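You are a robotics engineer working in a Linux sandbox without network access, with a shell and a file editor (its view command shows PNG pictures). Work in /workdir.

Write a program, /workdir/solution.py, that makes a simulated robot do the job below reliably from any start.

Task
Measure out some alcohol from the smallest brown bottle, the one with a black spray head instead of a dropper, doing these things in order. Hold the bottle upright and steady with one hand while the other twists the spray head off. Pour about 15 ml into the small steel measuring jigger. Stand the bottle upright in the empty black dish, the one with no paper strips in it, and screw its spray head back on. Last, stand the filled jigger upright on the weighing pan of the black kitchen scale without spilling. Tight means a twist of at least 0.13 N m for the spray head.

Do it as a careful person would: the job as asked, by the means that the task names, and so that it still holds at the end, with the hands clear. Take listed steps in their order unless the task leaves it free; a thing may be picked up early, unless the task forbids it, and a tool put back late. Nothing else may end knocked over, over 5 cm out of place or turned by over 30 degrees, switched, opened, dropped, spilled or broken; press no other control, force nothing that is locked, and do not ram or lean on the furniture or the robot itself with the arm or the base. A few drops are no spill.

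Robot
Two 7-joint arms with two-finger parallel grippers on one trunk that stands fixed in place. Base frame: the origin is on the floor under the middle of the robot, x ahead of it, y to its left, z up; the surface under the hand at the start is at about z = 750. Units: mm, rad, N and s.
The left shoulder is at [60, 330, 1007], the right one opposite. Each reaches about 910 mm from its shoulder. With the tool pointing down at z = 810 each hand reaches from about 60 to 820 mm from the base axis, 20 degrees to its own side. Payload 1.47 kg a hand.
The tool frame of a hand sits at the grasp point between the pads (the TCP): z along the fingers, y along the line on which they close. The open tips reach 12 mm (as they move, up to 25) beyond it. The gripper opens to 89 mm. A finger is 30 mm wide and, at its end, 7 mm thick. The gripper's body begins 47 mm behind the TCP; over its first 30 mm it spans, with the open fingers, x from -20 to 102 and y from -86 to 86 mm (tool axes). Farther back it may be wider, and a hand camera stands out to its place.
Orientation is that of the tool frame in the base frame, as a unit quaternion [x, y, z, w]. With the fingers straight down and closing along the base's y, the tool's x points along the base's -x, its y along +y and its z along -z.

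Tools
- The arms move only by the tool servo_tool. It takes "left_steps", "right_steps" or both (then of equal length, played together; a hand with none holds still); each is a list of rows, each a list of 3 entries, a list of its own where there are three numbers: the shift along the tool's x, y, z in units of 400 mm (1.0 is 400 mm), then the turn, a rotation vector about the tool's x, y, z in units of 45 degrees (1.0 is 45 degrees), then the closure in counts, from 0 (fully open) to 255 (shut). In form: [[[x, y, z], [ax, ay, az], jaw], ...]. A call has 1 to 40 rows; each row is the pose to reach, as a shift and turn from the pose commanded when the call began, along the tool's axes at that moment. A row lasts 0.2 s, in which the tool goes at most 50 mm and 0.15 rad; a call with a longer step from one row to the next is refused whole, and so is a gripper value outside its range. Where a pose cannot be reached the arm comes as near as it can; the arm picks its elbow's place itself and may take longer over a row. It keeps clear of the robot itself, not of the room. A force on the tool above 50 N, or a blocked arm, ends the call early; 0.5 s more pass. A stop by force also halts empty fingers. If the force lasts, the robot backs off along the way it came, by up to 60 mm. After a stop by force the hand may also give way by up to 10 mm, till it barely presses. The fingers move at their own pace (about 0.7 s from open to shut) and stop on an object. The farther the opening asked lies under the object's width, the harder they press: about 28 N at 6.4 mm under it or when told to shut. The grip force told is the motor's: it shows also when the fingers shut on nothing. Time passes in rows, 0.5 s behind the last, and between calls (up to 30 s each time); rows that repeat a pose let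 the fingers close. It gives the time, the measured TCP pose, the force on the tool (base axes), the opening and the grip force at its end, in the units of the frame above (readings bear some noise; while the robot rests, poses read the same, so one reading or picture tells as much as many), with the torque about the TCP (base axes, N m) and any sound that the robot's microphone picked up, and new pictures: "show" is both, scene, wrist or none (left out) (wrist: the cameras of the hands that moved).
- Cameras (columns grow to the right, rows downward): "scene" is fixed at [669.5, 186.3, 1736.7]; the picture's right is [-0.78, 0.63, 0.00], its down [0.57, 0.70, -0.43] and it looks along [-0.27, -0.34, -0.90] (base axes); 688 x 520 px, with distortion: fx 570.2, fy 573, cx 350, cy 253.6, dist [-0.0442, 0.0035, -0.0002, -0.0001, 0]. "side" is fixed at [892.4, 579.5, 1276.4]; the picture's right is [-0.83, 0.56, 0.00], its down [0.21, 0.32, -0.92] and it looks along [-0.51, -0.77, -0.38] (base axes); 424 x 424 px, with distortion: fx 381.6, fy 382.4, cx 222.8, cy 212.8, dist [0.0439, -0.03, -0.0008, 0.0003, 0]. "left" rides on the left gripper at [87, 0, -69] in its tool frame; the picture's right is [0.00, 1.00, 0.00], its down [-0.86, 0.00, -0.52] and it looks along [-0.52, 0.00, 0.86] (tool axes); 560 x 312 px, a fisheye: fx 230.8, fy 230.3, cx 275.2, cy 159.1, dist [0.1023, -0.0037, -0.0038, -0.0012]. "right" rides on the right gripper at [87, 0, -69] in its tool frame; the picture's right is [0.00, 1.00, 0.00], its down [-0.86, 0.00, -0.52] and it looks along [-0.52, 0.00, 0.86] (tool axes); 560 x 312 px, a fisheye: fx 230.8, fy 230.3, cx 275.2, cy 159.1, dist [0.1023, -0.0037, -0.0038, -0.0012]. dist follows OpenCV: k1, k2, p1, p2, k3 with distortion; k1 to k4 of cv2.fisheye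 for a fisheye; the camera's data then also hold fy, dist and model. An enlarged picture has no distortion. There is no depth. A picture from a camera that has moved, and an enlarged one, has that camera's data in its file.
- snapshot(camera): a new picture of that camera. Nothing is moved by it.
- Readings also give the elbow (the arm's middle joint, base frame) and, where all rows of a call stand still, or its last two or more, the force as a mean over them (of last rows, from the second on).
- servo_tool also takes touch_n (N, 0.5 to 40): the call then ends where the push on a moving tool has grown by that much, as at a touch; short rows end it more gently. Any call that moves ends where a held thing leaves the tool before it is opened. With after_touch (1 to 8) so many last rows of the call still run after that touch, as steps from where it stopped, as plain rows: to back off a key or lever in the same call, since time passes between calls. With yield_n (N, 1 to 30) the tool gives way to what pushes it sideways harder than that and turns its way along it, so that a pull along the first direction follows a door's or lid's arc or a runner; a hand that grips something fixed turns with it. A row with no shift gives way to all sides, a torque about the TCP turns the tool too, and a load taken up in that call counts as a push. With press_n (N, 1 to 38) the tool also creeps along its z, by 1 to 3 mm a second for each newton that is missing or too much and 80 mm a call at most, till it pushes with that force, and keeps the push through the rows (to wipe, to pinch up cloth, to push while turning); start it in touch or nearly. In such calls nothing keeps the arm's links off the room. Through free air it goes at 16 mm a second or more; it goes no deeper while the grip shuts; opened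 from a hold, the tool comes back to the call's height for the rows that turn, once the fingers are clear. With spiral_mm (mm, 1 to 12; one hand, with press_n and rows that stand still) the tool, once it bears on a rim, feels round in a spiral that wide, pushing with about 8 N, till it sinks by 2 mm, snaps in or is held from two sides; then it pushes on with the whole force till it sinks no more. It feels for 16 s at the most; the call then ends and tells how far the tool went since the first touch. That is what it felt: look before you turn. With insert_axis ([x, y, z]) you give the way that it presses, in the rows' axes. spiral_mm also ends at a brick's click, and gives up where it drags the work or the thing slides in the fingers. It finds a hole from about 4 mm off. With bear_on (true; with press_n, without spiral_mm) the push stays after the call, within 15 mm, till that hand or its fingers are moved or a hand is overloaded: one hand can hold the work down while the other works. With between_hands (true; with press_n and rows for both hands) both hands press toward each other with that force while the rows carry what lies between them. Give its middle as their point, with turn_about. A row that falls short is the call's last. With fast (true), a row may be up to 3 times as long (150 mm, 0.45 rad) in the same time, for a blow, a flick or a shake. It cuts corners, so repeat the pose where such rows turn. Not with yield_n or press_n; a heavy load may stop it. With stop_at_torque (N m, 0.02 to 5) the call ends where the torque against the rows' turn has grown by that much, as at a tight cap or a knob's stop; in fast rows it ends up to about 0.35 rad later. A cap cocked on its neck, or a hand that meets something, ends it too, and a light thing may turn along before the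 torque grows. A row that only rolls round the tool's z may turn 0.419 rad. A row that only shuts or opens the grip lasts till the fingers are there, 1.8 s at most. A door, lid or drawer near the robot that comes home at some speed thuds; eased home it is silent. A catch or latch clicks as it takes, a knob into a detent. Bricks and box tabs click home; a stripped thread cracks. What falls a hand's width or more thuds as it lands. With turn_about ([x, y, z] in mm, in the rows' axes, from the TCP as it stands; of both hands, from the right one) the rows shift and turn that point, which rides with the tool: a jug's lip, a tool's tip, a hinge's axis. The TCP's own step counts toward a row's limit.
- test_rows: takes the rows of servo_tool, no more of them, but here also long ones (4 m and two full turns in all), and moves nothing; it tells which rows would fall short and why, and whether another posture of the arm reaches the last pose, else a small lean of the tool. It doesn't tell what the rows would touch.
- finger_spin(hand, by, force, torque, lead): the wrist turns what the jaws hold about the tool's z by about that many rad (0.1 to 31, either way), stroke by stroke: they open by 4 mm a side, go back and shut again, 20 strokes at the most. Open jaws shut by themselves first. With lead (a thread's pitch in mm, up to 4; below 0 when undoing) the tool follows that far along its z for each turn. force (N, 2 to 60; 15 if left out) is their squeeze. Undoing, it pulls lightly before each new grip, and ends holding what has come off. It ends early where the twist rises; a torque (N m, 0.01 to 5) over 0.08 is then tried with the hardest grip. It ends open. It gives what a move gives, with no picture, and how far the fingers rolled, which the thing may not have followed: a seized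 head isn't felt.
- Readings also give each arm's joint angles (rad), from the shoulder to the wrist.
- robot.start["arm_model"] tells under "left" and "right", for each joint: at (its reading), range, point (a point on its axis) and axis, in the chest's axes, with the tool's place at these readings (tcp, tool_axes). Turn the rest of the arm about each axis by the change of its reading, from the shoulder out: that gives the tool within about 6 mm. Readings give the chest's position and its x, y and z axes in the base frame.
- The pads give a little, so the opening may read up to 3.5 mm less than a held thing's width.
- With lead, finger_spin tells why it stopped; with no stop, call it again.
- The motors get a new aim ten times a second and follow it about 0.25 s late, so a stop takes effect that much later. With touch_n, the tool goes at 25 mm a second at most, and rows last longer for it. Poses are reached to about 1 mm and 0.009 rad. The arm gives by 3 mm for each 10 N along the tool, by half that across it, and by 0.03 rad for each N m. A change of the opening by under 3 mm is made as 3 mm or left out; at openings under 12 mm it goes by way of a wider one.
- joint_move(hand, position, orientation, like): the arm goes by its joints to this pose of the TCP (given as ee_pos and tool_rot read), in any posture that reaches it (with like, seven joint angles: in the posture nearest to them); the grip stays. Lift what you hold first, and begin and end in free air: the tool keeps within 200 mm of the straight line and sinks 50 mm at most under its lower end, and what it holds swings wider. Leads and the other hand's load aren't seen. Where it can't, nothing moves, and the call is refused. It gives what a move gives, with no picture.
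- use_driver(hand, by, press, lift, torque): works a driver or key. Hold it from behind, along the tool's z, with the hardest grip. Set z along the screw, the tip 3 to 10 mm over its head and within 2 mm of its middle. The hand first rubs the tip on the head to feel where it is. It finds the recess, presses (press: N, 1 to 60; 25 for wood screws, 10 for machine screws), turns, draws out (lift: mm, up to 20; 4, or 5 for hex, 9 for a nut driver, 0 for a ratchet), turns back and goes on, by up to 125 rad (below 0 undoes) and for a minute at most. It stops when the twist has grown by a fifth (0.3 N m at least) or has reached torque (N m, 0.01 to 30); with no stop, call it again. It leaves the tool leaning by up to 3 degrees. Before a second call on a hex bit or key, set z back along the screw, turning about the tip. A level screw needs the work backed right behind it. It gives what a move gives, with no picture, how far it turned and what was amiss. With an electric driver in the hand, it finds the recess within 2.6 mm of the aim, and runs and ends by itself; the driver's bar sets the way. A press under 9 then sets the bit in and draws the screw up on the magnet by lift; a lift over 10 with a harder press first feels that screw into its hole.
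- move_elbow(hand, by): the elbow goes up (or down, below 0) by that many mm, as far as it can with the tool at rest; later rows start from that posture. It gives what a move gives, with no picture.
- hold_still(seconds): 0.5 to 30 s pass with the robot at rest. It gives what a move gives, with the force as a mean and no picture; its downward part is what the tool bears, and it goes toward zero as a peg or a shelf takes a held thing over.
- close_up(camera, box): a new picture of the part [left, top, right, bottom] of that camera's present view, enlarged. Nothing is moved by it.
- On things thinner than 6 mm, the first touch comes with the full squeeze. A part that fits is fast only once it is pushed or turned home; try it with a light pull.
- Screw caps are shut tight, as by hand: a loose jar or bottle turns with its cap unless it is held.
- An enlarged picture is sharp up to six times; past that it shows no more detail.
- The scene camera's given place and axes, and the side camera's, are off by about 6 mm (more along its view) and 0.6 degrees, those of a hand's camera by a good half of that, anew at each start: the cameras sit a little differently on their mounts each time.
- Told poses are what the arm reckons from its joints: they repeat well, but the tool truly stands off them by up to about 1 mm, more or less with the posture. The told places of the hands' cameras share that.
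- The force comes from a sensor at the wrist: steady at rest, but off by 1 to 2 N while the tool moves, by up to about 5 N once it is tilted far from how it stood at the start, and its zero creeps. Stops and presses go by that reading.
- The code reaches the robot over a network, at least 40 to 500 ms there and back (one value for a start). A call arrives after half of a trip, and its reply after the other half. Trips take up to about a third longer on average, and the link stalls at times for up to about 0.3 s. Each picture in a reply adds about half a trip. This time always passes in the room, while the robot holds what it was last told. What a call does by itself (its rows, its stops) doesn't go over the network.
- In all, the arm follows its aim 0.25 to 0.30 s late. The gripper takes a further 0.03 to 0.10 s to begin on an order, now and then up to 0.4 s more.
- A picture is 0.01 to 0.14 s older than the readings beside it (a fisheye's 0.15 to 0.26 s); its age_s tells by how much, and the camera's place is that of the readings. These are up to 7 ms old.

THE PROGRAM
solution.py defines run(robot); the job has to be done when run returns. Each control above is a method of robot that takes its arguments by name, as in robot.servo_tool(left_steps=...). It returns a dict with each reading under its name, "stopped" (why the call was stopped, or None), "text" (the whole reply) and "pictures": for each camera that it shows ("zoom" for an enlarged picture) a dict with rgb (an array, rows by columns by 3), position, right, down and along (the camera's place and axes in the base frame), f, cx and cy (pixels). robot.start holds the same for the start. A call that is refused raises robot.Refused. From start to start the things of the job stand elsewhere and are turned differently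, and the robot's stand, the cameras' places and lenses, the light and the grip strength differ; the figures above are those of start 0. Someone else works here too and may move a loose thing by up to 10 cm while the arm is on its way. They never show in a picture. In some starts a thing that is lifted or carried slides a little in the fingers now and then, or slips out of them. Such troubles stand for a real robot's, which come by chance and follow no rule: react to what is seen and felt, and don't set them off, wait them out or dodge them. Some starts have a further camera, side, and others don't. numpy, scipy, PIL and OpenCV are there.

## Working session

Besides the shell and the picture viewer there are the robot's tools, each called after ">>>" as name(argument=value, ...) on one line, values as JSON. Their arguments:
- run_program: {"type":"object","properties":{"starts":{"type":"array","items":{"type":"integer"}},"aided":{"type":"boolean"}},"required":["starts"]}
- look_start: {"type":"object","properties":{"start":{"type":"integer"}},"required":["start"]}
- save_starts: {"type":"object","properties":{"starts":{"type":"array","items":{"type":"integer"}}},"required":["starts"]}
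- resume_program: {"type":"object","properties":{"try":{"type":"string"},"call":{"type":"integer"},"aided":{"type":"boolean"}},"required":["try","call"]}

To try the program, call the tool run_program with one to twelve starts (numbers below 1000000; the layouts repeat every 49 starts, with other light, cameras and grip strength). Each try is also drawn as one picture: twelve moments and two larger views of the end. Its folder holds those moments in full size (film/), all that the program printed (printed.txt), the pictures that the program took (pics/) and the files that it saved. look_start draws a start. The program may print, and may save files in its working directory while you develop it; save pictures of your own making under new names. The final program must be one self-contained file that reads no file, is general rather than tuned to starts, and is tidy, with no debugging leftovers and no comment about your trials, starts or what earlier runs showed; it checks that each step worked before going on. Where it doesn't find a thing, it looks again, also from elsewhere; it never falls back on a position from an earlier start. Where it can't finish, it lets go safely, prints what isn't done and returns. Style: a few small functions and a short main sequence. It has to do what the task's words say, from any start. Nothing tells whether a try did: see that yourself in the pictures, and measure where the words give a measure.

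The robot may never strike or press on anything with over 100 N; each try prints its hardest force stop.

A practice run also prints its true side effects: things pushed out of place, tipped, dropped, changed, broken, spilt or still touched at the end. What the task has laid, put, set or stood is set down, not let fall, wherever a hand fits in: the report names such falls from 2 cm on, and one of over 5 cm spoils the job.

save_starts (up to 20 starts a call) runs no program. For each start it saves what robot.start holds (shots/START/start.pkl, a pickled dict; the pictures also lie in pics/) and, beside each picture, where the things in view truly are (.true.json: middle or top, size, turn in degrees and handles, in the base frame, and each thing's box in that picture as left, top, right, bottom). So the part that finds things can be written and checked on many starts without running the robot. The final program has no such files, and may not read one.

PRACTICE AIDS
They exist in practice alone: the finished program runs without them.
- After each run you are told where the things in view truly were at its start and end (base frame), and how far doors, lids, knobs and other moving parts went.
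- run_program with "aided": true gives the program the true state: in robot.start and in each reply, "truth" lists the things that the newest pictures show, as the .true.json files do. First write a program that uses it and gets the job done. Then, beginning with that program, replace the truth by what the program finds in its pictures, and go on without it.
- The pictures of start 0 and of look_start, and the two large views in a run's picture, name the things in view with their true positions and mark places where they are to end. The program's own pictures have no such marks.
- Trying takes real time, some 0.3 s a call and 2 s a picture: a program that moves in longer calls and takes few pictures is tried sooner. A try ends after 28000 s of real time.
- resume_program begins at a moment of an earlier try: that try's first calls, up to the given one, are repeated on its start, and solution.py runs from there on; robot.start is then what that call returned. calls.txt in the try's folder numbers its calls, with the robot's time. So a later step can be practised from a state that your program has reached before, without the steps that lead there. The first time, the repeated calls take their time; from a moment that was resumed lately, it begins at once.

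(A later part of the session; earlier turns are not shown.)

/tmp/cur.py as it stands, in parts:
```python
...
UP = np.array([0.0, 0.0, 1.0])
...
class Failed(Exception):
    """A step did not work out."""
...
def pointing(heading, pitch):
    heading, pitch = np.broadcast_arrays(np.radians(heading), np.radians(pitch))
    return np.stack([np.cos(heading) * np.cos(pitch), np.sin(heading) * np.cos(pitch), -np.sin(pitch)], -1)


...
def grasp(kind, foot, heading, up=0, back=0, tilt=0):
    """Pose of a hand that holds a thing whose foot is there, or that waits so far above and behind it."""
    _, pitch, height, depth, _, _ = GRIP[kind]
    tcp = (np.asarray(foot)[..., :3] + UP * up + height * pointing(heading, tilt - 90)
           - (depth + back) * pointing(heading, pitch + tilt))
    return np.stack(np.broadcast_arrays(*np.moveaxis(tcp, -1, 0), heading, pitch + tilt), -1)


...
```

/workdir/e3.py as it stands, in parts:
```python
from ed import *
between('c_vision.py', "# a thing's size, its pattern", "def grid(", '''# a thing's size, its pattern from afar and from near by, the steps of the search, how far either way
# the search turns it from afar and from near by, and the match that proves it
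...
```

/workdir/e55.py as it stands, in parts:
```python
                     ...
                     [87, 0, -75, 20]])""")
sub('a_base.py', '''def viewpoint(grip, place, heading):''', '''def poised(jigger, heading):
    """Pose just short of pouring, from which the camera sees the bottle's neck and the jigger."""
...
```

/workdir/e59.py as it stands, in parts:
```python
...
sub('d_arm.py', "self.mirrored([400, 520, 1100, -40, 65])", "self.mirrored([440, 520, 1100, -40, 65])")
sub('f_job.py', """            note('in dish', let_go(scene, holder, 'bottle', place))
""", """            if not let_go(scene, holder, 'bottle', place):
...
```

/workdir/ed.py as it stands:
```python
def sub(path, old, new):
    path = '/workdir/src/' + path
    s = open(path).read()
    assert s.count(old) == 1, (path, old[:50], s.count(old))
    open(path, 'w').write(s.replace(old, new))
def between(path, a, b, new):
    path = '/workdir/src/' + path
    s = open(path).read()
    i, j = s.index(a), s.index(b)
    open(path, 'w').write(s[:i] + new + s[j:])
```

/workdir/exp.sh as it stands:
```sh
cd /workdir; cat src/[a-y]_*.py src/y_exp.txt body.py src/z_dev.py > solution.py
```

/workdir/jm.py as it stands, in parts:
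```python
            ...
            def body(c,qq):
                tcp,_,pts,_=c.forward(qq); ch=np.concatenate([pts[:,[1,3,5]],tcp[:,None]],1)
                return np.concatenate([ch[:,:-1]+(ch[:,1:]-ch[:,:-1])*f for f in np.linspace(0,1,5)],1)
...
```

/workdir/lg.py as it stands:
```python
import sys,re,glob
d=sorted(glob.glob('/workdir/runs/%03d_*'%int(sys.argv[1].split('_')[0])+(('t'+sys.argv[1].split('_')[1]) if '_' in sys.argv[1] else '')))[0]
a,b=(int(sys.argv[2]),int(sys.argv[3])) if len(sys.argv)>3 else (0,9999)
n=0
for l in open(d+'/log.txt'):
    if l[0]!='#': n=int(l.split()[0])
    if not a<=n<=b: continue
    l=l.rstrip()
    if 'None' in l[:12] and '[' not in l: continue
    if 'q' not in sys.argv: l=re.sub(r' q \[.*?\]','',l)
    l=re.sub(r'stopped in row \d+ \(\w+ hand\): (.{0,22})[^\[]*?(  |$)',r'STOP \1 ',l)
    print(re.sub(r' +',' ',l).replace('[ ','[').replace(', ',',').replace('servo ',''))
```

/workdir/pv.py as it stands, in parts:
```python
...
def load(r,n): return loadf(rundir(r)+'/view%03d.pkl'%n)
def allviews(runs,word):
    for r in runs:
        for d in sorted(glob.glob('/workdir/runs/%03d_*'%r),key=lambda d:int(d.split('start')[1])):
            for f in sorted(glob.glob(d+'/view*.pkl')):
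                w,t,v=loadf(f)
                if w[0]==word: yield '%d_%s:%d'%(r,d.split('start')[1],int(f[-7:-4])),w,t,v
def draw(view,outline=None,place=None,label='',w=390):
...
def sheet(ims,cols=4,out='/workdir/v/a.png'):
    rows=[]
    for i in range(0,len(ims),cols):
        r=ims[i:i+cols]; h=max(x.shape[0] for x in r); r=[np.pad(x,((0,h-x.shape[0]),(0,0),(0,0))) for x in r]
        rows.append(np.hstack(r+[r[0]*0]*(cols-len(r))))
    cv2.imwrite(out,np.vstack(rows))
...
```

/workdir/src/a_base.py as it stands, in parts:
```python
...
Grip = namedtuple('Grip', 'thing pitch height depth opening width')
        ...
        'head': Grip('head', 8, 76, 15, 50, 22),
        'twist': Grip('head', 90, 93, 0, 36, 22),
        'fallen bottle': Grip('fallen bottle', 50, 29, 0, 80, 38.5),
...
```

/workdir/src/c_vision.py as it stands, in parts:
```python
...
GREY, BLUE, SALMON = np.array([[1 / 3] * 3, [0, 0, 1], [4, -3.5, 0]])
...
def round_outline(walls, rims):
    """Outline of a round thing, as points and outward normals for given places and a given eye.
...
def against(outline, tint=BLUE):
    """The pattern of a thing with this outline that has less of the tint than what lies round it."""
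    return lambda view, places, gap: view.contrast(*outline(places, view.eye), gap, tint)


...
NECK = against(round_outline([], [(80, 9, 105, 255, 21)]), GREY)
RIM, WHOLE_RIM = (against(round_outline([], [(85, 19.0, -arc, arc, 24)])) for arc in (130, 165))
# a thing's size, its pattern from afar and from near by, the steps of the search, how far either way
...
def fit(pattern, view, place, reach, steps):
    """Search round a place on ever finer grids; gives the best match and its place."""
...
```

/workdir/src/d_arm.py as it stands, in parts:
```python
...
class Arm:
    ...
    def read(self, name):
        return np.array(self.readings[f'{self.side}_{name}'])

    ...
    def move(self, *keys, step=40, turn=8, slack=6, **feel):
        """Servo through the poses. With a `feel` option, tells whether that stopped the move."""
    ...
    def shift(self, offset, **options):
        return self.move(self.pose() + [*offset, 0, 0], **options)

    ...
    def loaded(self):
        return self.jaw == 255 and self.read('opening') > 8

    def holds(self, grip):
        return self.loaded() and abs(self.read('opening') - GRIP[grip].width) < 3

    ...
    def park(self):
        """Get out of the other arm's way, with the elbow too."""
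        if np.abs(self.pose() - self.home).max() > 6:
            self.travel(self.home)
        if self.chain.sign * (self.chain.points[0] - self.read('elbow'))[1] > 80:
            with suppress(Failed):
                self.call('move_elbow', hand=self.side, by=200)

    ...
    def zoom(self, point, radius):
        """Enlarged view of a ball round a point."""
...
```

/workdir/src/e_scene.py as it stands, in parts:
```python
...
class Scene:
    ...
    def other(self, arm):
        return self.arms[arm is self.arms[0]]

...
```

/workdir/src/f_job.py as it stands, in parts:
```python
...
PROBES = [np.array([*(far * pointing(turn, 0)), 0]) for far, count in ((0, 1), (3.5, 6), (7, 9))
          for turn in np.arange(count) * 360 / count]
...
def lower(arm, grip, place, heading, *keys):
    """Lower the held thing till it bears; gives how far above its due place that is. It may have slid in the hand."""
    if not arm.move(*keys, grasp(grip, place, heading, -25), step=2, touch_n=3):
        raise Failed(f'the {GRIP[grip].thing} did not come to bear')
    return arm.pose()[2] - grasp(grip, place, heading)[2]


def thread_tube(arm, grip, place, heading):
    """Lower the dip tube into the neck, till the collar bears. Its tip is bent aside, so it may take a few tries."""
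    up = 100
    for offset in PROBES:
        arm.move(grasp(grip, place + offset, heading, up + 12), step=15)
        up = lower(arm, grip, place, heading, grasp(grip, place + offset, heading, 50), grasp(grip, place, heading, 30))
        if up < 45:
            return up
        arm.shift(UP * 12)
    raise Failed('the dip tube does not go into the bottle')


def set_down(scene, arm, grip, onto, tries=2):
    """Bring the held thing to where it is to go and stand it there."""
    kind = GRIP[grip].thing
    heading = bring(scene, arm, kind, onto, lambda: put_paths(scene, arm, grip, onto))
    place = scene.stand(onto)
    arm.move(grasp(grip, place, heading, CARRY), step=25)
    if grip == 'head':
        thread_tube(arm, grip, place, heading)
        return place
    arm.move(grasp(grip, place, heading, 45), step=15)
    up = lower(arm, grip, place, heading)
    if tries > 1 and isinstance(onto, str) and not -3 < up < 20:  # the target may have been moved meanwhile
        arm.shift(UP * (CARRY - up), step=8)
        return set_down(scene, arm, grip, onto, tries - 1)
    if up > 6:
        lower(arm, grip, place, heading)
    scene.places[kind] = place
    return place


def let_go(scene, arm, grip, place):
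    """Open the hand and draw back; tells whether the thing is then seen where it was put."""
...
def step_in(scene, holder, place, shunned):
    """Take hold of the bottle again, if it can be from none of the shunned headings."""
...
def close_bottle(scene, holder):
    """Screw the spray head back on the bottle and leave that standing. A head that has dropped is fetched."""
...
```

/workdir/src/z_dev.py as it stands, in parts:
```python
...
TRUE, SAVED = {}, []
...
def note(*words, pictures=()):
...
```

```bash
cd /workdir && cp -r src src_old86 && cat ed.py && cat > tt.py <<'EOF'
from pv import *
import sys
TIP = against(round_outline([(1, 1.6, 7, 1.6, 3)], [(0, 1.6, -40, 40, 6)]), -GREY)
ims=[]
for name,w,t,vs in allviews([int(a) for a in sys.argv[1:]],'tube'):
    pose=w[2]; v=vs[0]
    due=pose[:3]+15*pointing(*pose[3:])-66*UP
    s,seen=fit(TIP,v,due,[20,20,0],[1,0.5])
    off=seen-due
    print(name,round(s,2),off,'along',off@pointing(pose[3],0),'aside',off@pointing(pose[3]+90,0),t.get('head'))
    ims.append(draw(v,TIP,seen,f'{name} {s:.2f}'))
sheet(ims)
EOF
OMP_NUM_THREADS=1 python tt.py 90
```

```text
def sub(path, old, new):
    path = '/workdir/src/' + path
    s = open(path).read()
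    assert s.count(old) == 1, (path, old[:50], s.count(old))
    open(path, 'w').write(s.replace(old, new))
def between(path, a, b, new):
    path = '/workdir/src/' + path
    s = open(path).read()
    i, j = s.index(a), s.index(b)
    open(path, 'w').write(s[:i] + new + s[j:])
90_185:1 0.88 [3.5 1.  0. ] along -3.2676416694896195 aside 1.603907079545161 [238, -115, 901, 7, 68]
90_185:2 0.97 [6.  4.5 0. ] along -7.468360833417232 aside 0.6881761852022102 [240, -113, 873, 10, 68]
90_185:3 0.86 [6.5 4.  0. ] along -7.502442447785954 aside 1.4011985289956241 [240, -113, 845, 10, 68]
```

View /workdir/v/a.png

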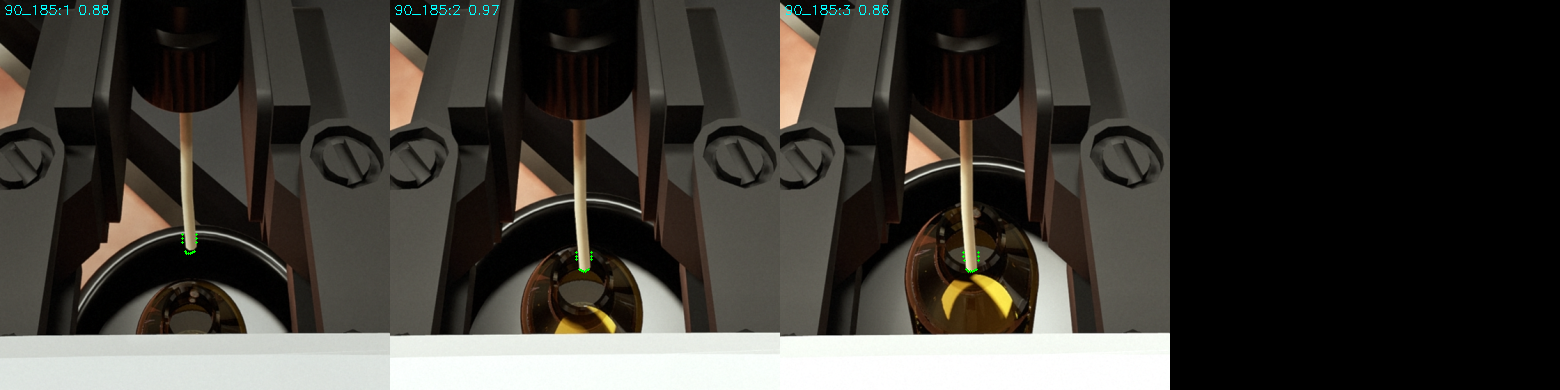

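```bash
cd /workdir && python - <<'EOF'
from ed import *
sub('c_vision.py', "RIM, WHOLE_RIM =", "TUBE_TIP = against(round_outline([(11, 1.5, 17, 1.5, 3)], [(10, 1.5, -40, 40, 6)]), -GREY)\nRIM, WHOLE_RIM =")
between('f_job.py', 'def thread_tube(', 'def set_down(', '''def tube_lean(arm):
    """How far aside of where it should hang the hand sees the tip of the dip tube, of a head held from the side."""
    foot = np.r_[(arm.pose() - grasp('head', np.zeros(3), arm.pose()[3]))[:3], 0]
    view = arm.zoom(foot[:3] + 25 * UP, 40)
    score, seen = fit(TUBE_TIP, view, foot, [20, 20, 0, 0], [1, 0.5])
    note('tube', 'head', arm.pose(), score, seen - foot, pictures=[view])
    return (seen - foot) * (score > 0.6)


def thread_tube(arm, grip, place, heading):
    """Lower the dip tube into the neck, till the collar bears. Its tip is bent aside, so it may take a few tries."""
    arm.move(grasp(grip, place, heading, 100), step=15)
    for offset in PROBES:
        aim = place + offset - (tube_lean(arm) if grip == 'head' else 0)
        up = lower(arm, grip, place, heading, grasp(grip, aim, heading, 90), grasp(grip, aim, heading, 50),
                   grasp(grip, place, heading, 30))
        if up < 45:
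            return up
        arm.shift(UP * (100 - up), step=10)
    raise Failed('the dip tube does not go into the bottle')


''')
EOF
ls shots | tr '\n' ' '
cat > body.py <<'EOF'


def run(robot):
    import pickle, glob
    now = dict(robot.start)
    tries = {423.2: '185', 415.3: '185'}
    start = open('/workdir/which.txt').read().strip()
    robot.start = pickle.load(open('/workdir/shots/%s/start.pkl' % start, 'rb'))
    scene = Scene(robot)
    for a in scene.arms:
        a.readings.update(now); a.jaw = 255 if a.read('gripper_force') > 5 else float(np.clip(255 * (1 - a.read('opening') / 88.8), 0, 255))
    robot.snapshot(camera='scene')
    scene.bare[:] = 1
    for kind in ('bottle', 'jigger', 'dish', 'scale'):
        scene.places[kind] = np.array([*TRUE[kind][:3], TRUE[kind][4] if kind == 'scale' else 0], float)
    place = scene.places['bottle']
    arm = next(a for a in scene.arms if a.loaded())
    set_down(scene, arm, 'head', place)
    let_go(scene, arm, 'head', place)
    robot.snapshot(camera='scene')
    print(TRUE)
EOF
sh exp.sh; echo 185 > which.txt
```

```text
0 1 10 107 11 12 122 126 13 14 15 16 17 18 19 2 20 21 22 23 24 25 26 27 28 29 3 30 31 32 33 34 35 36 37 38 39 4 5 54 6 60 7 8 9 
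```

>>> save_starts(starts=[185,94,92,152])

```text
shots/185: start.pkl, pics/000_scene.true.json, pics/000_right.true.json, pics/000_left.true.json, pics/000_side.true.json
shots/94: start.pkl, pics/000_scene.true.json, pics/000_right.true.json, pics/000_left.true.json, pics/000_side.true.json
shots/92: start.pkl, pics/000_scene.true.json, pics/000_right.true.json, pics/000_left.true.json, pics/000_side.true.json
shots/152: start.pkl, pics/000_scene.true.json, pics/000_right.true.json, pics/000_left.true.json, pics/000_side.true.json
```

>>> resume_program(try="086_start185", call=221, aided=true)

```text
start 185: the program ran to its end; ended at 448 s after 13 calls; force stops 0; side effects: none; picture: runs/092_start185/film.png
truly, at the start (base frame, mm): spray bottle middle [725.0, -144.0, 790.0], turned -50.0 degrees; jigger middle [711.0, 126.0, 793.0], turned 25.0 degrees; empty dish middle [238.0, -113.0, 765.0], turned 178.0 degrees; kitchen scale pan top [388.0, 130.0, 768.0], turned -90.0 degrees; kitchen scale middle [370.0, 130.0, 759.0], turned -90.0 degrees; kitchen scale tare button middle [284.0, 75.0, 769.0], slid to -0.0 (shut 0.0, open 2.0)
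truly, at the end (base frame, mm): spray bottle middle [238.0, -115.0, 795.0], turned -72.0 degrees; jigger middle [510.0, -60.0, 793.0], turned -15.0 degrees; empty dish middle [238.0, -113.0, 765.0], turned 178.0 degrees; kitchen scale pan top [388.0, 130.0, 768.0], turned -90.0 degrees; spray button middle [242.0, -124.0, 869.0], slid to -0.0 (shut 0.0, open 4.0); spray head middle [237.0, -112.0, 817.0], turned 68.0 degrees; kitchen scale tare button middle [284.0, 75.0, 769.0], slid to -0.0 (shut 0.0, open 2.0); kitchen scale middle [370.0, 130.0, 759.0], turned -90.0 degrees; metal sheet middle [629.0, -488.0, 751.0], turned -93.0 degrees; candle jar middle [689.0, -401.0, 798.0], turned -20.0 degrees
truly, parts that move: kitchen scale tare button slides from 0 (shut) to 2 (open) mm: -0 at the start, -0 to -0 on the way, -0 at the end; spray button slides from 0 (shut) to 4 (open) mm: -0 at the start, -0 to -0 on the way, -0 at the end
{'bottle': [238, -115, 755, 0, -72], 'jigger': [510, -60, 750, 0, -15], 'dish': [238, -113, 750, 0, 178], 'head': [237, -112, 774, 14, 68], 'scale': [370, 130, 750, 0, -90]}
```

```bash
cd /workdir && python lg.py 92_185 | cut -c1-200; grep -n "bring head" -B6 -A3 runs/085_start94/log.txt runs/082_start92/log.txt runs/082_start152/log.txt | grep -E "^\S+-[0-9]+ " | cut -c1-110
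```

```text
# bring head 0.29 [247.5 -103.6 973.1 -129.9 8. ] -137.91 | true [238,-115,901,7,68]
3 425.9 l [247.3 -103.8 972.8 -130.3 8. ] F [0.5 0.1 -0.3] Tz -0.1 w 21.2 head[239,-114,901,8,76]
4 427.1 l [247.7 -103.9 973.1 -129.8 8.1] F [0. -0.2 -0.1] Tz -0.07 w 21.2 head[240,-114,901,8,76]
5 428.6 l [247.9 -103.6 933.1 -129.8 8.1] F [0.3 -0.2 0.2] Tz -0.1 w 21.2 head[240,-114,861,8,76]
# tube head [247.9 -103.6 933.1 -129.8 8.1] 0.96 [5.5 8.5 0. 0. ] | true [240,-114,861,8,76] v1
7 435.7 l [241.5 -111.2 881.7 -129.7 7.8] F [0.3 0. 0. ] Tz -0.08 w 21.2 bottle[237,-115,755,0,-72] head[233,-121,810,7,76]
8 440.5 l [247.5 -104. 848.3 -129.8 8.1] F [0.2 0. 0.4] Tz -0.08 w 21.2 STOP the force on the tool bottle[238,-115,755,0,-72] head[239,-114,776,8,76]
9 442.2 l [248.5 -104.2 848.3 -129.8 8.1] F [0.3 0.1 -0.3] Tz -0.08 w 49.7 head[237,-112,774,14,68]
10 444.1 l [303.9 -34.1 875.8 -129.8 8.1] F [0.3 0. -0.2] Tz -0.09 w 49.7
11 445.6 l [303.8 -34.2 875.8 -129.8 8.1] F [0.4 0. -0.1] Tz -0.1 w 88.9
12 447.4 l [285.8 -58.7 1030.9 -129.9 8.2] F [0.2 0.2 -0.3] Tz -0.07 w 88.9
runs/085_start94/log.txt-287-195 349.5 l servo [ 370.6  431.6  896.  -106.6   97.9] F [0.1 0.  0.6] Tz -0.01 w
runs/085_start94/log.txt-288-196 351.8 l servo [ 373.2  445.7  776.8 -107.4   97.8] F [0.3 0.3 0.5] Tz -0.01 w
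runs/085_start94/log.txt-289-197 353.3 l servo [ 373.5  445.5  777.5 -107.4   97.7] F [-1.3 -0.7  3.3] Tz -0.0
runs/085_start94/log.txt-290-198 357.9 l servo [ 373.8  444.8  917.1 -107.3   97.9] F [0.  0.1 0.1] Tz -0.01 w
runs/085_start94/log.txt-291-199 None l test_ every row is in reach
runs/085_start94/log.txt-293-200 363.9 l servo [ 311.1  -72.5  972.7 -134.5    7.9] F [ 0.6  0.1 -0.2] Tz -0.0
runs/085_start94/log.txt-294-201 365.0 l servo [ 310.6  -70.8  972.8 -134.5    8. ] F [ 0.6  0.1 -0.4] Tz -0.0
runs/085_start94/log.txt-295-202 366.3 l servo [ 310.5  -71.9  945.3 -135.2    8.3] F [ 0.6  0.  -0.5] Tz -0.0
runs/082_start92/log.txt-290-203 337.0 r servo [ 410.9 -128.   896.1   92.3   98.1] F [ 0.2  0.  -0.1] Tz 0.01
runs/082_start92/log.txt-291-204 339.2 r servo [ 412.9 -140.   776.7   91.9   97.7] F [ 0.1 -0.2  0.1] Tz 0.01
runs/082_start92/log.txt-292-205 340.6 r servo [ 413.1 -139.8  777.4   91.9   97.7] F [-0.9 -0.5  2.9] Tz 0.02
runs/082_start92/log.txt-293-206 344.9 r servo [ 413.  -139.2  916.5   91.8   98. ] F [ 0.1  0.  -0.4] Tz 0.01
runs/082_start92/log.txt-294-207 None r test_ every row is in reach
runs/082_start92/log.txt-296-208 350.5 r servo [291.6 -53.1 973.9 128.6   7.9] F [-0.6 -0.8 -0.7] Tz -0.13 w 2
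runs/082_start92/log.txt-297-209 351.4 r servo [291.6 -52.9 972.6 129.1   8. ] F [ 0.  -0.8  0.1] Tz -0.06 w 2
runs/082_start92/log.txt-298-210 352.6 r servo [290.7 -52.5 945.2 128.6   8. ] F [-0.3 -0.5  0.1] Tz -0.05 w 2
runs/082_start152/log.txt-284-199 348.5 r servo [ 420.3 -417.3  896.6 -137.6   98.1] F [-0.1  0.  -0.2] Tz 0.0
runs/082_start152/log.txt-285-200 350.8 r servo [ 431.1 -406.2  776.8 -136.3   98. ] F [-0.2  0.1 -0.2] Tz 0.0
runs/082_start152/log.txt-286-201 352.2 r servo [ 431.2 -406.3  777.1 -136.3   98. ] F [ 0.3 -0.5  0.7] Tz 0.0
runs/082_start152/log.txt-287-202 356.6 r servo [ 431.6 -407.1  916.4 -136.3   98. ] F [ 0.  -0.1 -0.2] Tz 0.0
runs/082_start152/log.txt-288-203 None r test_ every row is in reach
runs/082_start152/log.txt-290-204 363.5 r servo [ 304.9 -111.4  972.2  -39.4    7.9] F [-0.5  0.   0.3] Tz 0.0
runs/082_start152/log.txt-291-205 364.5 r servo [ 305.9 -110.9  973.3  -39.6    7.8] F [-0.4 -0.1  0.2] Tz 0.0
runs/082_start152/log.txt-292-206 365.7 r servo [ 306.  -111.3  945.7  -39.6    8.2] F [-0.6  0.   0.2] Tz 0.0
```

```bash
cd /workdir && python - <<'EOF'
from ed import *
sub('f_job.py', """grasp(grip, aim, heading, 50),
                   grasp(grip, place, heading, 30))""", """grasp(grip, aim, heading, 60),
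                   grasp(grip, place, heading, 24))""")
EOF
python - <<'EOF'
s=open('/workdir/body.py').read()
s=s.replace("""    robot.snapshot(camera='scene')
    print(TRUE)
""","""    robot.snapshot(camera='scene')
    print(TRUE)
    holder = min(scene.arms, key=lambda a: a.side != open('/workdir/holder.txt').read().strip())
    scene.other(holder).park()
    step_in(scene, holder, place, [])
    close_bottle(scene, holder)
    print(TRUE)
""")
open('/workdir/body.py','w').write(s)
EOF
echo left > holder.txt; sh exp.sh
```

```text
(no output)
```

>>> resume_program(try="086_start185", call=221, aided=true)

```text
start 185: the program ran to its end; ended at 542 s after 60 calls; force stops 0; side effects: none; picture: runs/093_start185/film.png
truly, at the start (base frame, mm): spray bottle middle [725.0, -144.0, 790.0], turned -50.0 degrees; jigger middle [711.0, 126.0, 793.0], turned 25.0 degrees; empty dish middle [238.0, -113.0, 765.0], turned 178.0 degrees; kitchen scale pan top [388.0, 130.0, 768.0], turned -90.0 degrees; kitchen scale middle [370.0, 130.0, 759.0], turned -90.0 degrees; kitchen scale tare button middle [284.0, 75.0, 769.0], slid to -0.0 (shut 0.0, open 2.0)
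truly, at the end (base frame, mm): spray bottle middle [238.0, -115.0, 795.0], turned -73.0 degrees; jigger middle [510.0, -60.0, 793.0], turned -15.0 degrees; empty dish middle [238.0, -113.0, 765.0], turned 178.0 degrees; kitchen scale pan top [388.0, 130.0, 768.0], turned -90.0 degrees; spray button middle [238.0, -115.0, 859.0], slid to -0.0 (shut 0.0, open 4.0); spray head middle [238.0, -115.0, 806.0], turned 73.0 degrees; kitchen scale tare button middle [284.0, 75.0, 769.0], slid to -0.0 (shut 0.0, open 2.0); kitchen scale middle [370.0, 130.0, 759.0], turned -90.0 degrees; metal sheet middle [629.0, -488.0, 751.0], turned -93.0 degrees; candle jar middle [689.0, -401.0, 798.0], turned -20.0 degrees; record card middle [598.0, 114.0, 751.0], turned -88.0 degrees
truly, parts that move: kitchen scale tare button slides from 0 (shut) to 2 (open) mm: -0 at the start, -0 to -0 on the way, -0 at the end; spray button slides from 0 (shut) to 4 (open) mm: -0 at the start, -0 to -0 on the way, -0 at the end
{'bottle': [238, -115, 755, 0, -72], 'jigger': [510, -60, 750, 0, -15], 'dish': [238, -113, 750, 0, 178], 'head': [234, -115, 773, 14, 76], 'scale': [370, 130, 750, 0, -90]}
{'bottle': [238, -115, 755, 0, -73], 'jigger': [510, -60, 750, 0, -15], 'dish': [238, -113, 750, 0, 178], 'head': [238, -115, 765, 0, 73], 'scale': [370, 130, 750, 0, -90]}
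```

```bash
cd /workdir && python lg.py 93_185 | cut -c1-170 | grep -v "w 3[12]\.[0-9] *$"
```

```text
# bring head 0.29 [247.5 -103.6 973.1 -129.9 8. ] -137.91 | true [238,-115,901,7,68]
3 426.0 l [247.4 -104.1 973.4 -130. 8.1] F [0.6 0.2 0. ] Tz -0.1 w 21.2 head[239,-114,901,8,76]
4 427.1 l [247.6 -103.9 973.4 -130. 8.1] F [0.5 -0.1 -0.2] Tz -0.12 w 21.2
5 428.6 l [247.2 -103.6 932.6 -129.6 7.9] F [0.1 0.1 -0.1] Tz -0.06 w 21.2 head[239,-113,860,7,76]
# tube head [247.2 -103.6 932.6 -129.6 7.9] 0.96 [5. 8. 0. 0.] | true [239,-113,860,7,76] v1
7 435.7 l [244.2 -108.5 879.9 -130.3 7.9] F [0.2 0. 0. ] Tz -0.08 w 21.2 head[236,-118,808,7,76]
8 440.1 l [247.4 -103.6 848.8 -129.8 8.2] F [0.2 -0.1 0.4] Tz -0.09 w 21.2 STOP the force on the tool head[239,-113,777,8,76]
9 441.8 l [247.4 -103.6 848.9 -129.7 8.3] F [0.2 -0.2 -0.3] Tz -0.09 w 49.7 head[234,-115,773,14,76]
10 443.7 l [305.3 -34.3 875.1 -129.7 7.8] F [0.6 -0.1 0.1] Tz -0.13 w 49.7
11 445.2 l [305.2 -34.4 875.1 -129.7 7.8] F [0.5 0.1 0. ] Tz -0.11 w 88.9
12 447.0 l [284.8 -58.4 1031.7 -130.1 8. ] F [0.4 0.1 -0.2] Tz -0.09 w 88.9
14 448.5 l joint [278.5 -62.9 1002.3 -128.1 14.9] F [0.4 0. -0.2] Tz -0.09 w 88.6
16 450.4 l [296.3 -40.7 849.7 -128.1 14.9] F [0. 0.2 -0.3] Tz -0.03 w 88.9
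17 451.9 l [296.1 -40.8 849.9 -128.1 14.9] F [0.1 0.1 -0.2] Tz -0.05 w 53.6
18 454.2 l [242.9 -108.8 797.3 -128.1 14.9] F [0.3 0. -0.1] Tz -0.07 w 53.6
19 455.7 l [243.1 -108.8 797.5 -127.9 15.3] F [0.3 0.1 -0.2] Tz -0.09 w 37.1
20 457.0 l [243.1 -108.8 797.5 -127.9 15.3] F [0.5 0. -0.3] Tz -0.1 w 54.0
21 458.1 l [243.2 -108.8 797.4 -128.1 14.9] F [0.1 -0.1 -0.2] Tz -0.07 w 54.0
22 459.9 l [243.2 -108.8 797.4 -128.1 14.9] F [0.2 0. -0.3] Tz -0.05 w 37.1 head[234,-116,773,14,76]
# neck bottle 0.09 [234.9 -117. 755. 0. ] [238. -115. 755. 0.] | true [238,-115,755,0,-72] v2
24 463.6 r joint [339.1 -317. 1048.9 -128. 90. ] F [0.2 0.3 -0.1] Tz -0.01 w 88.9
26 466.7 r [237.5 -114.8 998.6 -128.3 90. ] F [0.7 0.2 0.2] Tz 0.0 w 88.9
27 468.2 r [237.6 -114.9 998.6 -128.3 90. ] F [0.7 0.2 0. ] Tz 0.0 w 40.0
28 470.7 r [238.7 -115.9 888.2 -92.8 89.7] F [0.6 0.5 0. ] Tz 0.0 w 40.0 head[234,-116,773,14,75]
29 473.7 r [238. -114.8 851.3 -93.3 90.1] F [0.4 0.4 0.5] Tz 0.0 w 40.0
30 475.2 r [238.2 -114.7 851.4 -93.3 90.2] F [1.2 0. 0.3] Tz 0.0 w 22.0 bottle[238,-116,755,0,-72] head[238,-116,768,0,75]
31 479.7 r [238.3 -115. 850.8 -162.8 90.3] F [1.2 -1.5 -0.1] Tz 0.0 w 22.0 bottle[237,-115,755,0,-72] head[237,-115,768,0,5]
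# turned 69.67 False
32 481.0 r [238.3 -115. 850.8 -162.8 90.3] F [0.4 0.2 -0.1] Tz 0.0 w 32.0 bottle[238,-115,755,0,-72] head[238,-115,768,0,5]
33 483.7 r [237.6 -114.7 849.4 -93.2 90. ] F [0.7 0.3 -0.2] Tz -0.01 w 32.0 bottle[238,-116,755,0,-72] head[238,-116,768,0,5]
34 485.0 r [237.7 -114.7 849.5 -93.2 90. ] F [0.6 0.3 -0.2] Tz -0.02 w 21.6
35 489.6 r [238.3 -115.2 848.9 -163.1 90. ] F [1. -1.2 -0.2] Tz -0.01 w 21.6 bottle[238,-115,755,0,-72] head[238,-115,767,0,-65]
# turned 139.69 False
36 490.9 r [238.1 -114.9 849. -163.1 90.1] F [0.4 0.1 -0.1] Tz -0.02 w 32.0 bottle[238,-116,755,0,-72] head[238,-116,767,0,-65]
38 494.9 r [237.6 -114.6 849.4 -93.2 89.9] F [1. -0.1 -0.3] Tz -0.01 w 21.6
39 499.3 r [238.4 -115.2 849. -163. 89.9] F [1.3 -0.5 0.1] Tz 0.0 w 21.6 bottle[237,-116,755,0,-72] head[237,-116,767,0,-134]
# turned 209.58 False
40 500.6 r [238.4 -114.3 848.7 -163. 89.9] F [0.5 0.1 0.1] Tz -0.01 w 31.7 bottle[238,-116,755,0,-72] head[238,-116,767,0,-134]
42 504.7 r [237.4 -114.4 849.7 -93. 90.2] F [0.7 -0.3 0.3] Tz 0.0 w 22.0
43 509.2 r [238.3 -115.2 849.3 -162.9 90.1] F [1.4 -0.6 -0.2] Tz 0.0 w 22.0 bottle[237,-116,755,0,-72] head[237,-116,766,0,156]
# turned 279.37 False
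44 510.5 r [237.9 -114.6 849.3 -163.4 90.1] F [0.2 0. 0.2] Tz -0.01 w 32.0 bottle[238,-116,755,0,-72] head[238,-116,766,0,156]
46 514.5 r [237.6 -114.7 849. -92.8 90.1] F [0.9 0.1 0.2] Tz -0.01 w 22.0
47 519.4 r [238.3 -114.9 848.6 -163. 90.1] F [1.2 -2.6 0.2] Tz 0.15 w 22.0 bottle[237,-115,755,0,-73] head[237,-115,766,0,85]
# turned 349.27 False
48 520.8 r [238. -114.7 848.7 -163. 90.1] F [0.2 0.2 -0.1] Tz -0.01 w 32.0 bottle[237,-115,755,0,-72] head[237,-115,766,0,86]
49 523.5 r [237.6 -114.6 849.7 -93.2 90.1] F [0.4 -0.2 0.1] Tz -0.01 w 32.0 bottle[238,-116,755,0,-72] head[238,-116,766,0,86]
50 525.0 r [238. -114.9 849.7 -93.2 90.1] F [0.5 0. 0. ] Tz -0.01 w 21.6
51 527.2 r [237.9 -114.7 849.6 -106.3 90.1] F [0.2 0.7 0.1] Tz 0.0 w 21.6 STOP the torque grew by the bottle[238,-115,755,0,-73] head[238,-115,765,0,73]
# turned 362.45 True
52 528.7 r [237.9 -114.7 849.6 -106.3 90.1] F [0.3 0.2 0.2] Tz -0.01 w 44.6
53 530.4 r [237.3 -115.4 998.5 -106.3 90.1] F [0.1 0.1 0. ] Tz 0.0 w 44.6
54 531.9 r [237.4 -115.4 998.4 -106.3 90.1] F [0.2 0. 0. ] Tz -0.01 w 88.9
55 535.4 r joint [439.8 -520.6 1100.2 40.1 64.8] F [0.1 0. 0.1] Tz 0.0 w 88.9
56 536.7 l [242.8 -108.8 797.4 -128.7 14.8] F [0.1 0.1 -0.5] Tz -0.04 w 61.9
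57 538.8 l [297.1 -40.1 850.6 -128.5 15. ] F [0.1 -0.1 -0.4] Tz -0.07 w 61.9
58 540.1 l [297. -40.2 850.6 -128.5 15. ] F [0. 0. -0.5] Tz -0.05 w 88.9
# fine bottle 0.49 [238. -115. 755. 0.] | true [238,-115,755,0,-73] v3
60 542.1 l [278.3 -64.3 1002.1 -128.6 15.1] F [0.2 0.3 -0.2] Tz -0.05 w 88.9
```

```bash
cd /workdir; for r in 085_start94 082_start92 082_start152; do grep -B2 "# neck" runs/$r/log.txt | head -1 | cut -c1-30; done; echo 94 > which.txt; grep -B2 "# neck" runs/085_start94/log.txt | head -1 | awk '{print ($3=="l")?"left":"right"}' > holder.txt; cat holder.txt
```

```text
150 253.6 r servo [303.9 -88. 
154 229.5 l servo [273.4 -37.9
169 279.4 l servo [ 307.3 -118
right
```

>>> resume_program(try="085_start94", call=198, aided=true)

```text
start 94: the program ran to its end; ended at 493 s after 66 calls; force stops 0; side effects: none; picture: runs/094_start94/film.png
truly, at the start (base frame, mm): spray bottle middle [725.0, -144.0, 790.0], turned -50.0 degrees; jigger middle [711.0, 132.0, 793.0], turned -115.0 degrees; empty dish middle [300.0, -84.0, 765.0], turned 112.0 degrees; kitchen scale pan top [388.0, 130.0, 768.0], turned -90.0 degrees; kitchen scale middle [370.0, 130.0, 759.0], turned -90.0 degrees; kitchen scale tare button middle [284.0, 75.0, 769.0], slid to -0.0 (shut 0.0, open 2.0); record card middle [598.0, 114.0, 751.0], turned -88.0 degrees
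truly, at the end (base frame, mm): spray bottle middle [302.0, -82.0, 795.0], turned 37.0 degrees; jigger middle [517.0, -39.0, 793.0], turned -89.0 degrees; empty dish middle [300.0, -84.0, 765.0], turned 112.0 degrees; kitchen scale pan top [388.0, 130.0, 768.0], turned -90.0 degrees; spray button middle [302.0, -82.0, 859.0], slid to -0.0 (shut 0.0, open 4.0); spray head middle [302.0, -82.0, 806.0], turned -170.0 degrees; kitchen scale tare button middle [284.0, 75.0, 769.0], slid to -0.0 (shut 0.0, open 2.0); kitchen scale middle [370.0, 130.0, 759.0], turned -90.0 degrees; used glove middle [591.0, 398.0, 764.0]; ink pad middle [560.0, 675.0, 758.0], turned -90.0 degrees; scent menu middle [620.0, 397.0, 751.0], turned -88.0 degrees; rubber stamp middle [495.0, 785.0, 789.0], turned -90.0 degrees; record card middle [598.0, 114.0, 751.0], turned -88.0 degrees; metal sheet middle [633.0, 324.0, 750.0], turned -89.0 degrees; fork middle [712.0, 551.0, 757.0], turned 150.0 degrees
truly, parts that move: kitchen scale tare button slides from 0 (shut) to 2 (open) mm: -0 at the start, -0 to -0 on the way, -0 at the end; spray button slides from 0 (shut) to 4 (open) mm: -0 at the start, -0 to -0 on the way, -0 at the end
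{'bottle': [301, -84, 755, 0, 38], 'jigger': [517, -39, 750, 0, -89], 'dish': [300, -84, 750, 0, 112], 'head': [301, -84, 768, 0, -169], 'scale': [370, 130, 750, 0, -90]}
{'bottle': [302, -82, 755, 0, 37], 'jigger': [517, -39, 750, 0, -89], 'dish': [300, -84, 750, 0, 112], 'head': [302, -82, 765, 0, -170], 'scale': [370, 130, 750, 0, -90]}
```

```bash
cd /workdir && python lg.py 94_94 | cut -c1-170 | grep -E "^#|STOP"; echo 92 > which.txt; grep -B2 "# neck" runs/082_start92/log.txt | head -1 | awk '{print ($3=="l")?"left":"right"}' > holder.txt
```

```text
# bring head 0.50 [310.4 -69.5 973.1 -129.3 8. ] -107.44 | true [391,502,885,90,163]
# tube head [309.8 -69.8 932.7 -129.5 8.1] 0.84 [6. 9. 0. 0.] | true [300,-81,832,1,-169] v1
8 372.6 l [307.6 -74.5 878.2 -129. 8.1] F [0.6 0.3 -0.2] Tz -0.05 w 13.9 STOP the force on the tool bottle[300,-83,755,2,38] head[298,-86,777,1,-169]
# tube head [306.9 -74.1 933.5 -129. 8.1] 0.97 [5.5 9.5 0. 0. ] | true [297,-86,832,1,-169] v2
12 383.7 l [309.8 -72.8 869.4 -129.5 8. ] F [0.3 0. 0.1] Tz -0.03 w 13.9 STOP the force on the tool bottle[300,-84,755,1,38] head[300,-85,768,1,-169]
# neck bottle 0.20 [299. -77.6 755. 0. ] [301. -81. 755. 0.] | true [302,-83,755,0,38] v3
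# turned 70.18 False
# turned 140.19 False
# turned 210.20 False
# turned 279.97 False
# turned 349.66 False
56 475.5 l [300.3 -80.7 849.3 144.6 90.3] F [-0.1 0.3 0.1] Tz -0.21 w 22.1 STOP the torque grew by the head[302,-82,765,0,-169]
# turned 360.60 True
# fine bottle 0.36 [303.8 -83.8 755. 0. ] | true [302,-82,755,0,37] v4
```

>>> resume_program(try="082_start92", call=206, aided=true)

```text
start 92: the program ran to its end; ended at 473 s after 66 calls; force stops 0; side effects: none; picture: runs/095_start92/film.png
truly, at the start (base frame, mm): spray bottle middle [725.0, -144.0, 790.0], turned -50.0 degrees; jigger middle [919.0, 131.0, 793.0], turned -85.0 degrees; empty dish middle [281.0, -41.0, 765.0], turned 169.0 degrees; kitchen scale pan top [388.0, 130.0, 768.0], turned -90.0 degrees; kitchen scale middle [370.0, 130.0, 759.0], turned -90.0 degrees; kitchen scale tare button middle [284.0, 75.0, 769.0], slid to -0.0 (shut 0.0, open 2.0)
truly, at the end (base frame, mm): spray bottle middle [283.0, -42.0, 795.0], turned -56.0 degrees; jigger middle [514.0, -59.0, 793.0], turned -76.0 degrees; empty dish middle [281.0, -41.0, 765.0], turned 169.0 degrees; kitchen scale pan top [388.0, 130.0, 768.0], turned -90.0 degrees; spray button middle [283.0, -42.0, 859.0], slid to -0.0 (shut 0.0, open 4.0); spray head middle [283.0, -42.0, 806.0], turned -96.0 degrees; kitchen scale tare button middle [284.0, 75.0, 769.0], slid to -0.0 (shut 0.0, open 2.0); kitchen scale middle [370.0, 130.0, 759.0], turned -90.0 degrees; record card middle [598.0, 114.0, 751.0], turned -88.0 degrees; metal sheet middle [629.0, -488.0, 751.0], turned -93.0 degrees; candle jar middle [689.0, -401.0, 798.0], turned -20.0 degrees; paper straw middle [695.0, 16.0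, 754.0], turned -92.0 degrees
truly, parts that move: kitchen scale tare button slides from 0 (shut) to 2 (open) mm: -0 at the start, -0 to -0 on the way, -0 at the end; spray button slides from 0 (shut) to 4 (open) mm: -0 at the start, -0 to -0 on the way, -0 at the end
{'bottle': [283, -42, 755, 0, -56], 'jigger': [514, -59, 750, 0, -76], 'dish': [281, -41, 750, 0, 169], 'head': [286, -42, 774, 14, -39], 'scale': [370, 130, 750, 0, -90]}
{'bottle': [283, -42, 755, 0, -56], 'jigger': [514, -59, 750, 0, -76], 'dish': [281, -41, 750, 0, 169], 'head': [283, -42, 765, 0, -96], 'scale': [370, 130, 750, 0, -90]}
```

```bash
cd /workdir && python lg.py 95_92 | cut -c1-170 | grep -E "^#|STOP"; OMP_NUM_THREADS=1 python tt.py 92 93 94 95
```

```text
# bring head 0.39 [292.3 -53.6 973.1 128.6 8. ] 91.78 | true [414,-170,886,93,16]
# tube head [292.1 -54.7 932.5 128.6 8. ] 0.97 [3.5 -4. 0. 0. ] | true [283,-44,861,3,-38] v1
8 363.7 r [292.2 -54.4 848.1 128.4 8.1] F [-0.4 -0.5 0. ] Tz -0.08 w 22.0 STOP the force on the tool head[283,-43,777,3,-38]
# neck bottle 0.23 [283.2 -43.3 755. 0. ] [283. -42. 755. 0.] | true [283,-42,755,0,-56] v2
# turned 70.02 False
# turned 139.81 False
# turned 209.72 False
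# turned 280.09 False
# turned 349.88 False
# turned 419.33 False
57 459.1 r [283.4 -41.6 849.2 -125.1 89.9] F [0.2 0.4 -0.1] Tz 0.03 w 21.6 STOP the torque grew by the head[283,-42,765,0,-96]
# turned 431.22 True
# fine bottle 0.61 [283. -42. 755. 0.] | true [283,-42,755,0,-56] v3
92_185:1 0.93 [5. 8. 0.] along -9.346431830966981 aside -1.282268313999528 [240, -114, 861, 8, 76]
93_185:1 0.95 [5. 8. 0.] along -9.352070421023196 aside -1.240475247726864 [239, -113, 860, 7, 76]
94_94:1 0.8 [6. 9. 0.] along -10.76132484580324 aside -1.0926516201872856 [300, -81, 832, 1, -169]
94_94:2 0.98 [5.5 9.5 0. ] along -10.842709548225693 aside -1.7133737633147539 [297, -86, 832, 1, -169]
95_92:1 0.96 [ 3.5 -4.   0. ] along -5.309476968958119 aside -0.2438325575129423 [283, -44, 861, 3, -38]
```

View /workdir/v/a.png

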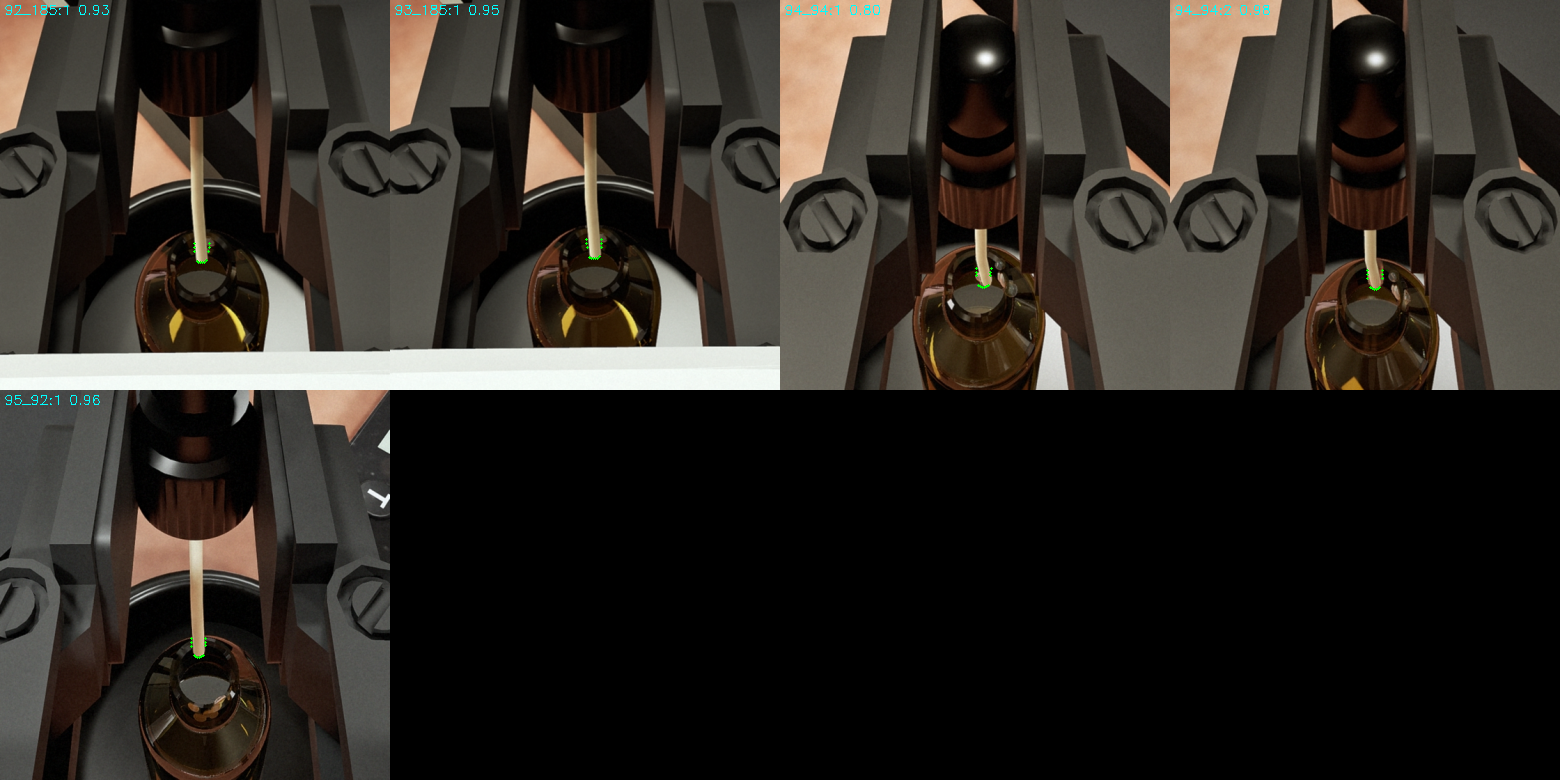

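```bash
cd /workdir && python - <<'EOF'
from ed import *
sub('a_base.py', """        'twist': Grip(""", """        'button': Grip('head', 8, 104, 15, 50, 14),
        'twist': Grip(""")
sub('f_job.py', "def tube_lean(arm):", "def tube_lean(arm, grip):")
sub('f_job.py', "grasp('head', np.zeros(3), arm.pose()[3]))[:3], 0]", "grasp(grip, np.zeros(3), arm.pose()[3]))[:3], 0]")
sub('f_job.py', "(tube_lean(arm) if grip == 'head' else 0)", "(0 if grip == 'twist' else tube_lean(arm, grip))")
sub('f_job.py', """        thread_tube(arm, grip, place, heading)
        return place""", """        thread_tube(arm, grip if arm.holds(grip) else 'button', place, heading)
        return place""")
EOF
sh exp.sh; echo 94 > which.txt; echo right > holder.txt
```

```text
(no output)
```

>>> resume_program(try="085_start94", call=198, aided=true)

```text
start 94: the program ran to its end; ended at 484 s after 62 calls; force stops 0; side effects: none; picture: runs/096_start94/film.png
truly, at the start (base frame, mm): spray bottle middle [725.0, -144.0, 790.0], turned -50.0 degrees; jigger middle [711.0, 132.0, 793.0], turned -115.0 degrees; empty dish middle [300.0, -84.0, 765.0], turned 112.0 degrees; kitchen scale pan top [388.0, 130.0, 768.0], turned -90.0 degrees; kitchen scale middle [370.0, 130.0, 759.0], turned -90.0 degrees; kitchen scale tare button middle [284.0, 75.0, 769.0], slid to -0.0 (shut 0.0, open 2.0); record card middle [598.0, 114.0, 751.0], turned -88.0 degrees
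truly, at the end (base frame, mm): spray bottle middle [301.0, -81.0, 795.0], turned 38.0 degrees; jigger middle [517.0, -39.0, 793.0], turned -89.0 degrees; empty dish middle [300.0, -84.0, 765.0], turned 112.0 degrees; kitchen scale pan top [388.0, 130.0, 768.0], turned -90.0 degrees; spray button middle [301.0, -81.0, 859.0], slid to -0.0 (shut 0.0, open 4.0); spray head middle [301.0, -81.0, 806.0], turned -173.0 degrees; kitchen scale tare button middle [284.0, 75.0, 769.0], slid to -0.0 (shut 0.0, open 2.0); kitchen scale middle [370.0, 130.0, 759.0], turned -90.0 degrees; used glove middle [591.0, 398.0, 764.0]; ink pad middle [560.0, 675.0, 758.0], turned -90.0 degrees; scent menu middle [620.0, 397.0, 751.0], turned -88.0 degrees; rubber stamp middle [495.0, 785.0, 789.0], turned -90.0 degrees; record card middle [598.0, 114.0, 751.0], turned -88.0 degrees; metal sheet middle [633.0, 324.0, 750.0], turned -89.0 degrees; fork middle [712.0, 551.0, 757.0], turned 150.0 degrees
truly, parts that move: kitchen scale tare button slides from 0 (shut) to 2 (open) mm: -0 at the start, -0 to -0 on the way, -0 at the end; spray button slides from 0 (shut) to 4 (open) mm: -0 at the start, -0 to -0 on the way, -0 at the end
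{'bottle': [300, -82, 755, 0, 38], 'jigger': [517, -39, 750, 0, -89], 'dish': [300, -84, 750, 0, 112], 'head': [300, -82, 768, 0, -172], 'scale': [370, 130, 750, 0, -90]}
{'bottle': [301, -81, 755, 0, 38], 'jigger': [517, -39, 750, 0, -89], 'dish': [300, -84, 750, 0, 112], 'head': [301, -81, 765, 0, -173], 'scale': [370, 130, 750, 0, -90]}
```

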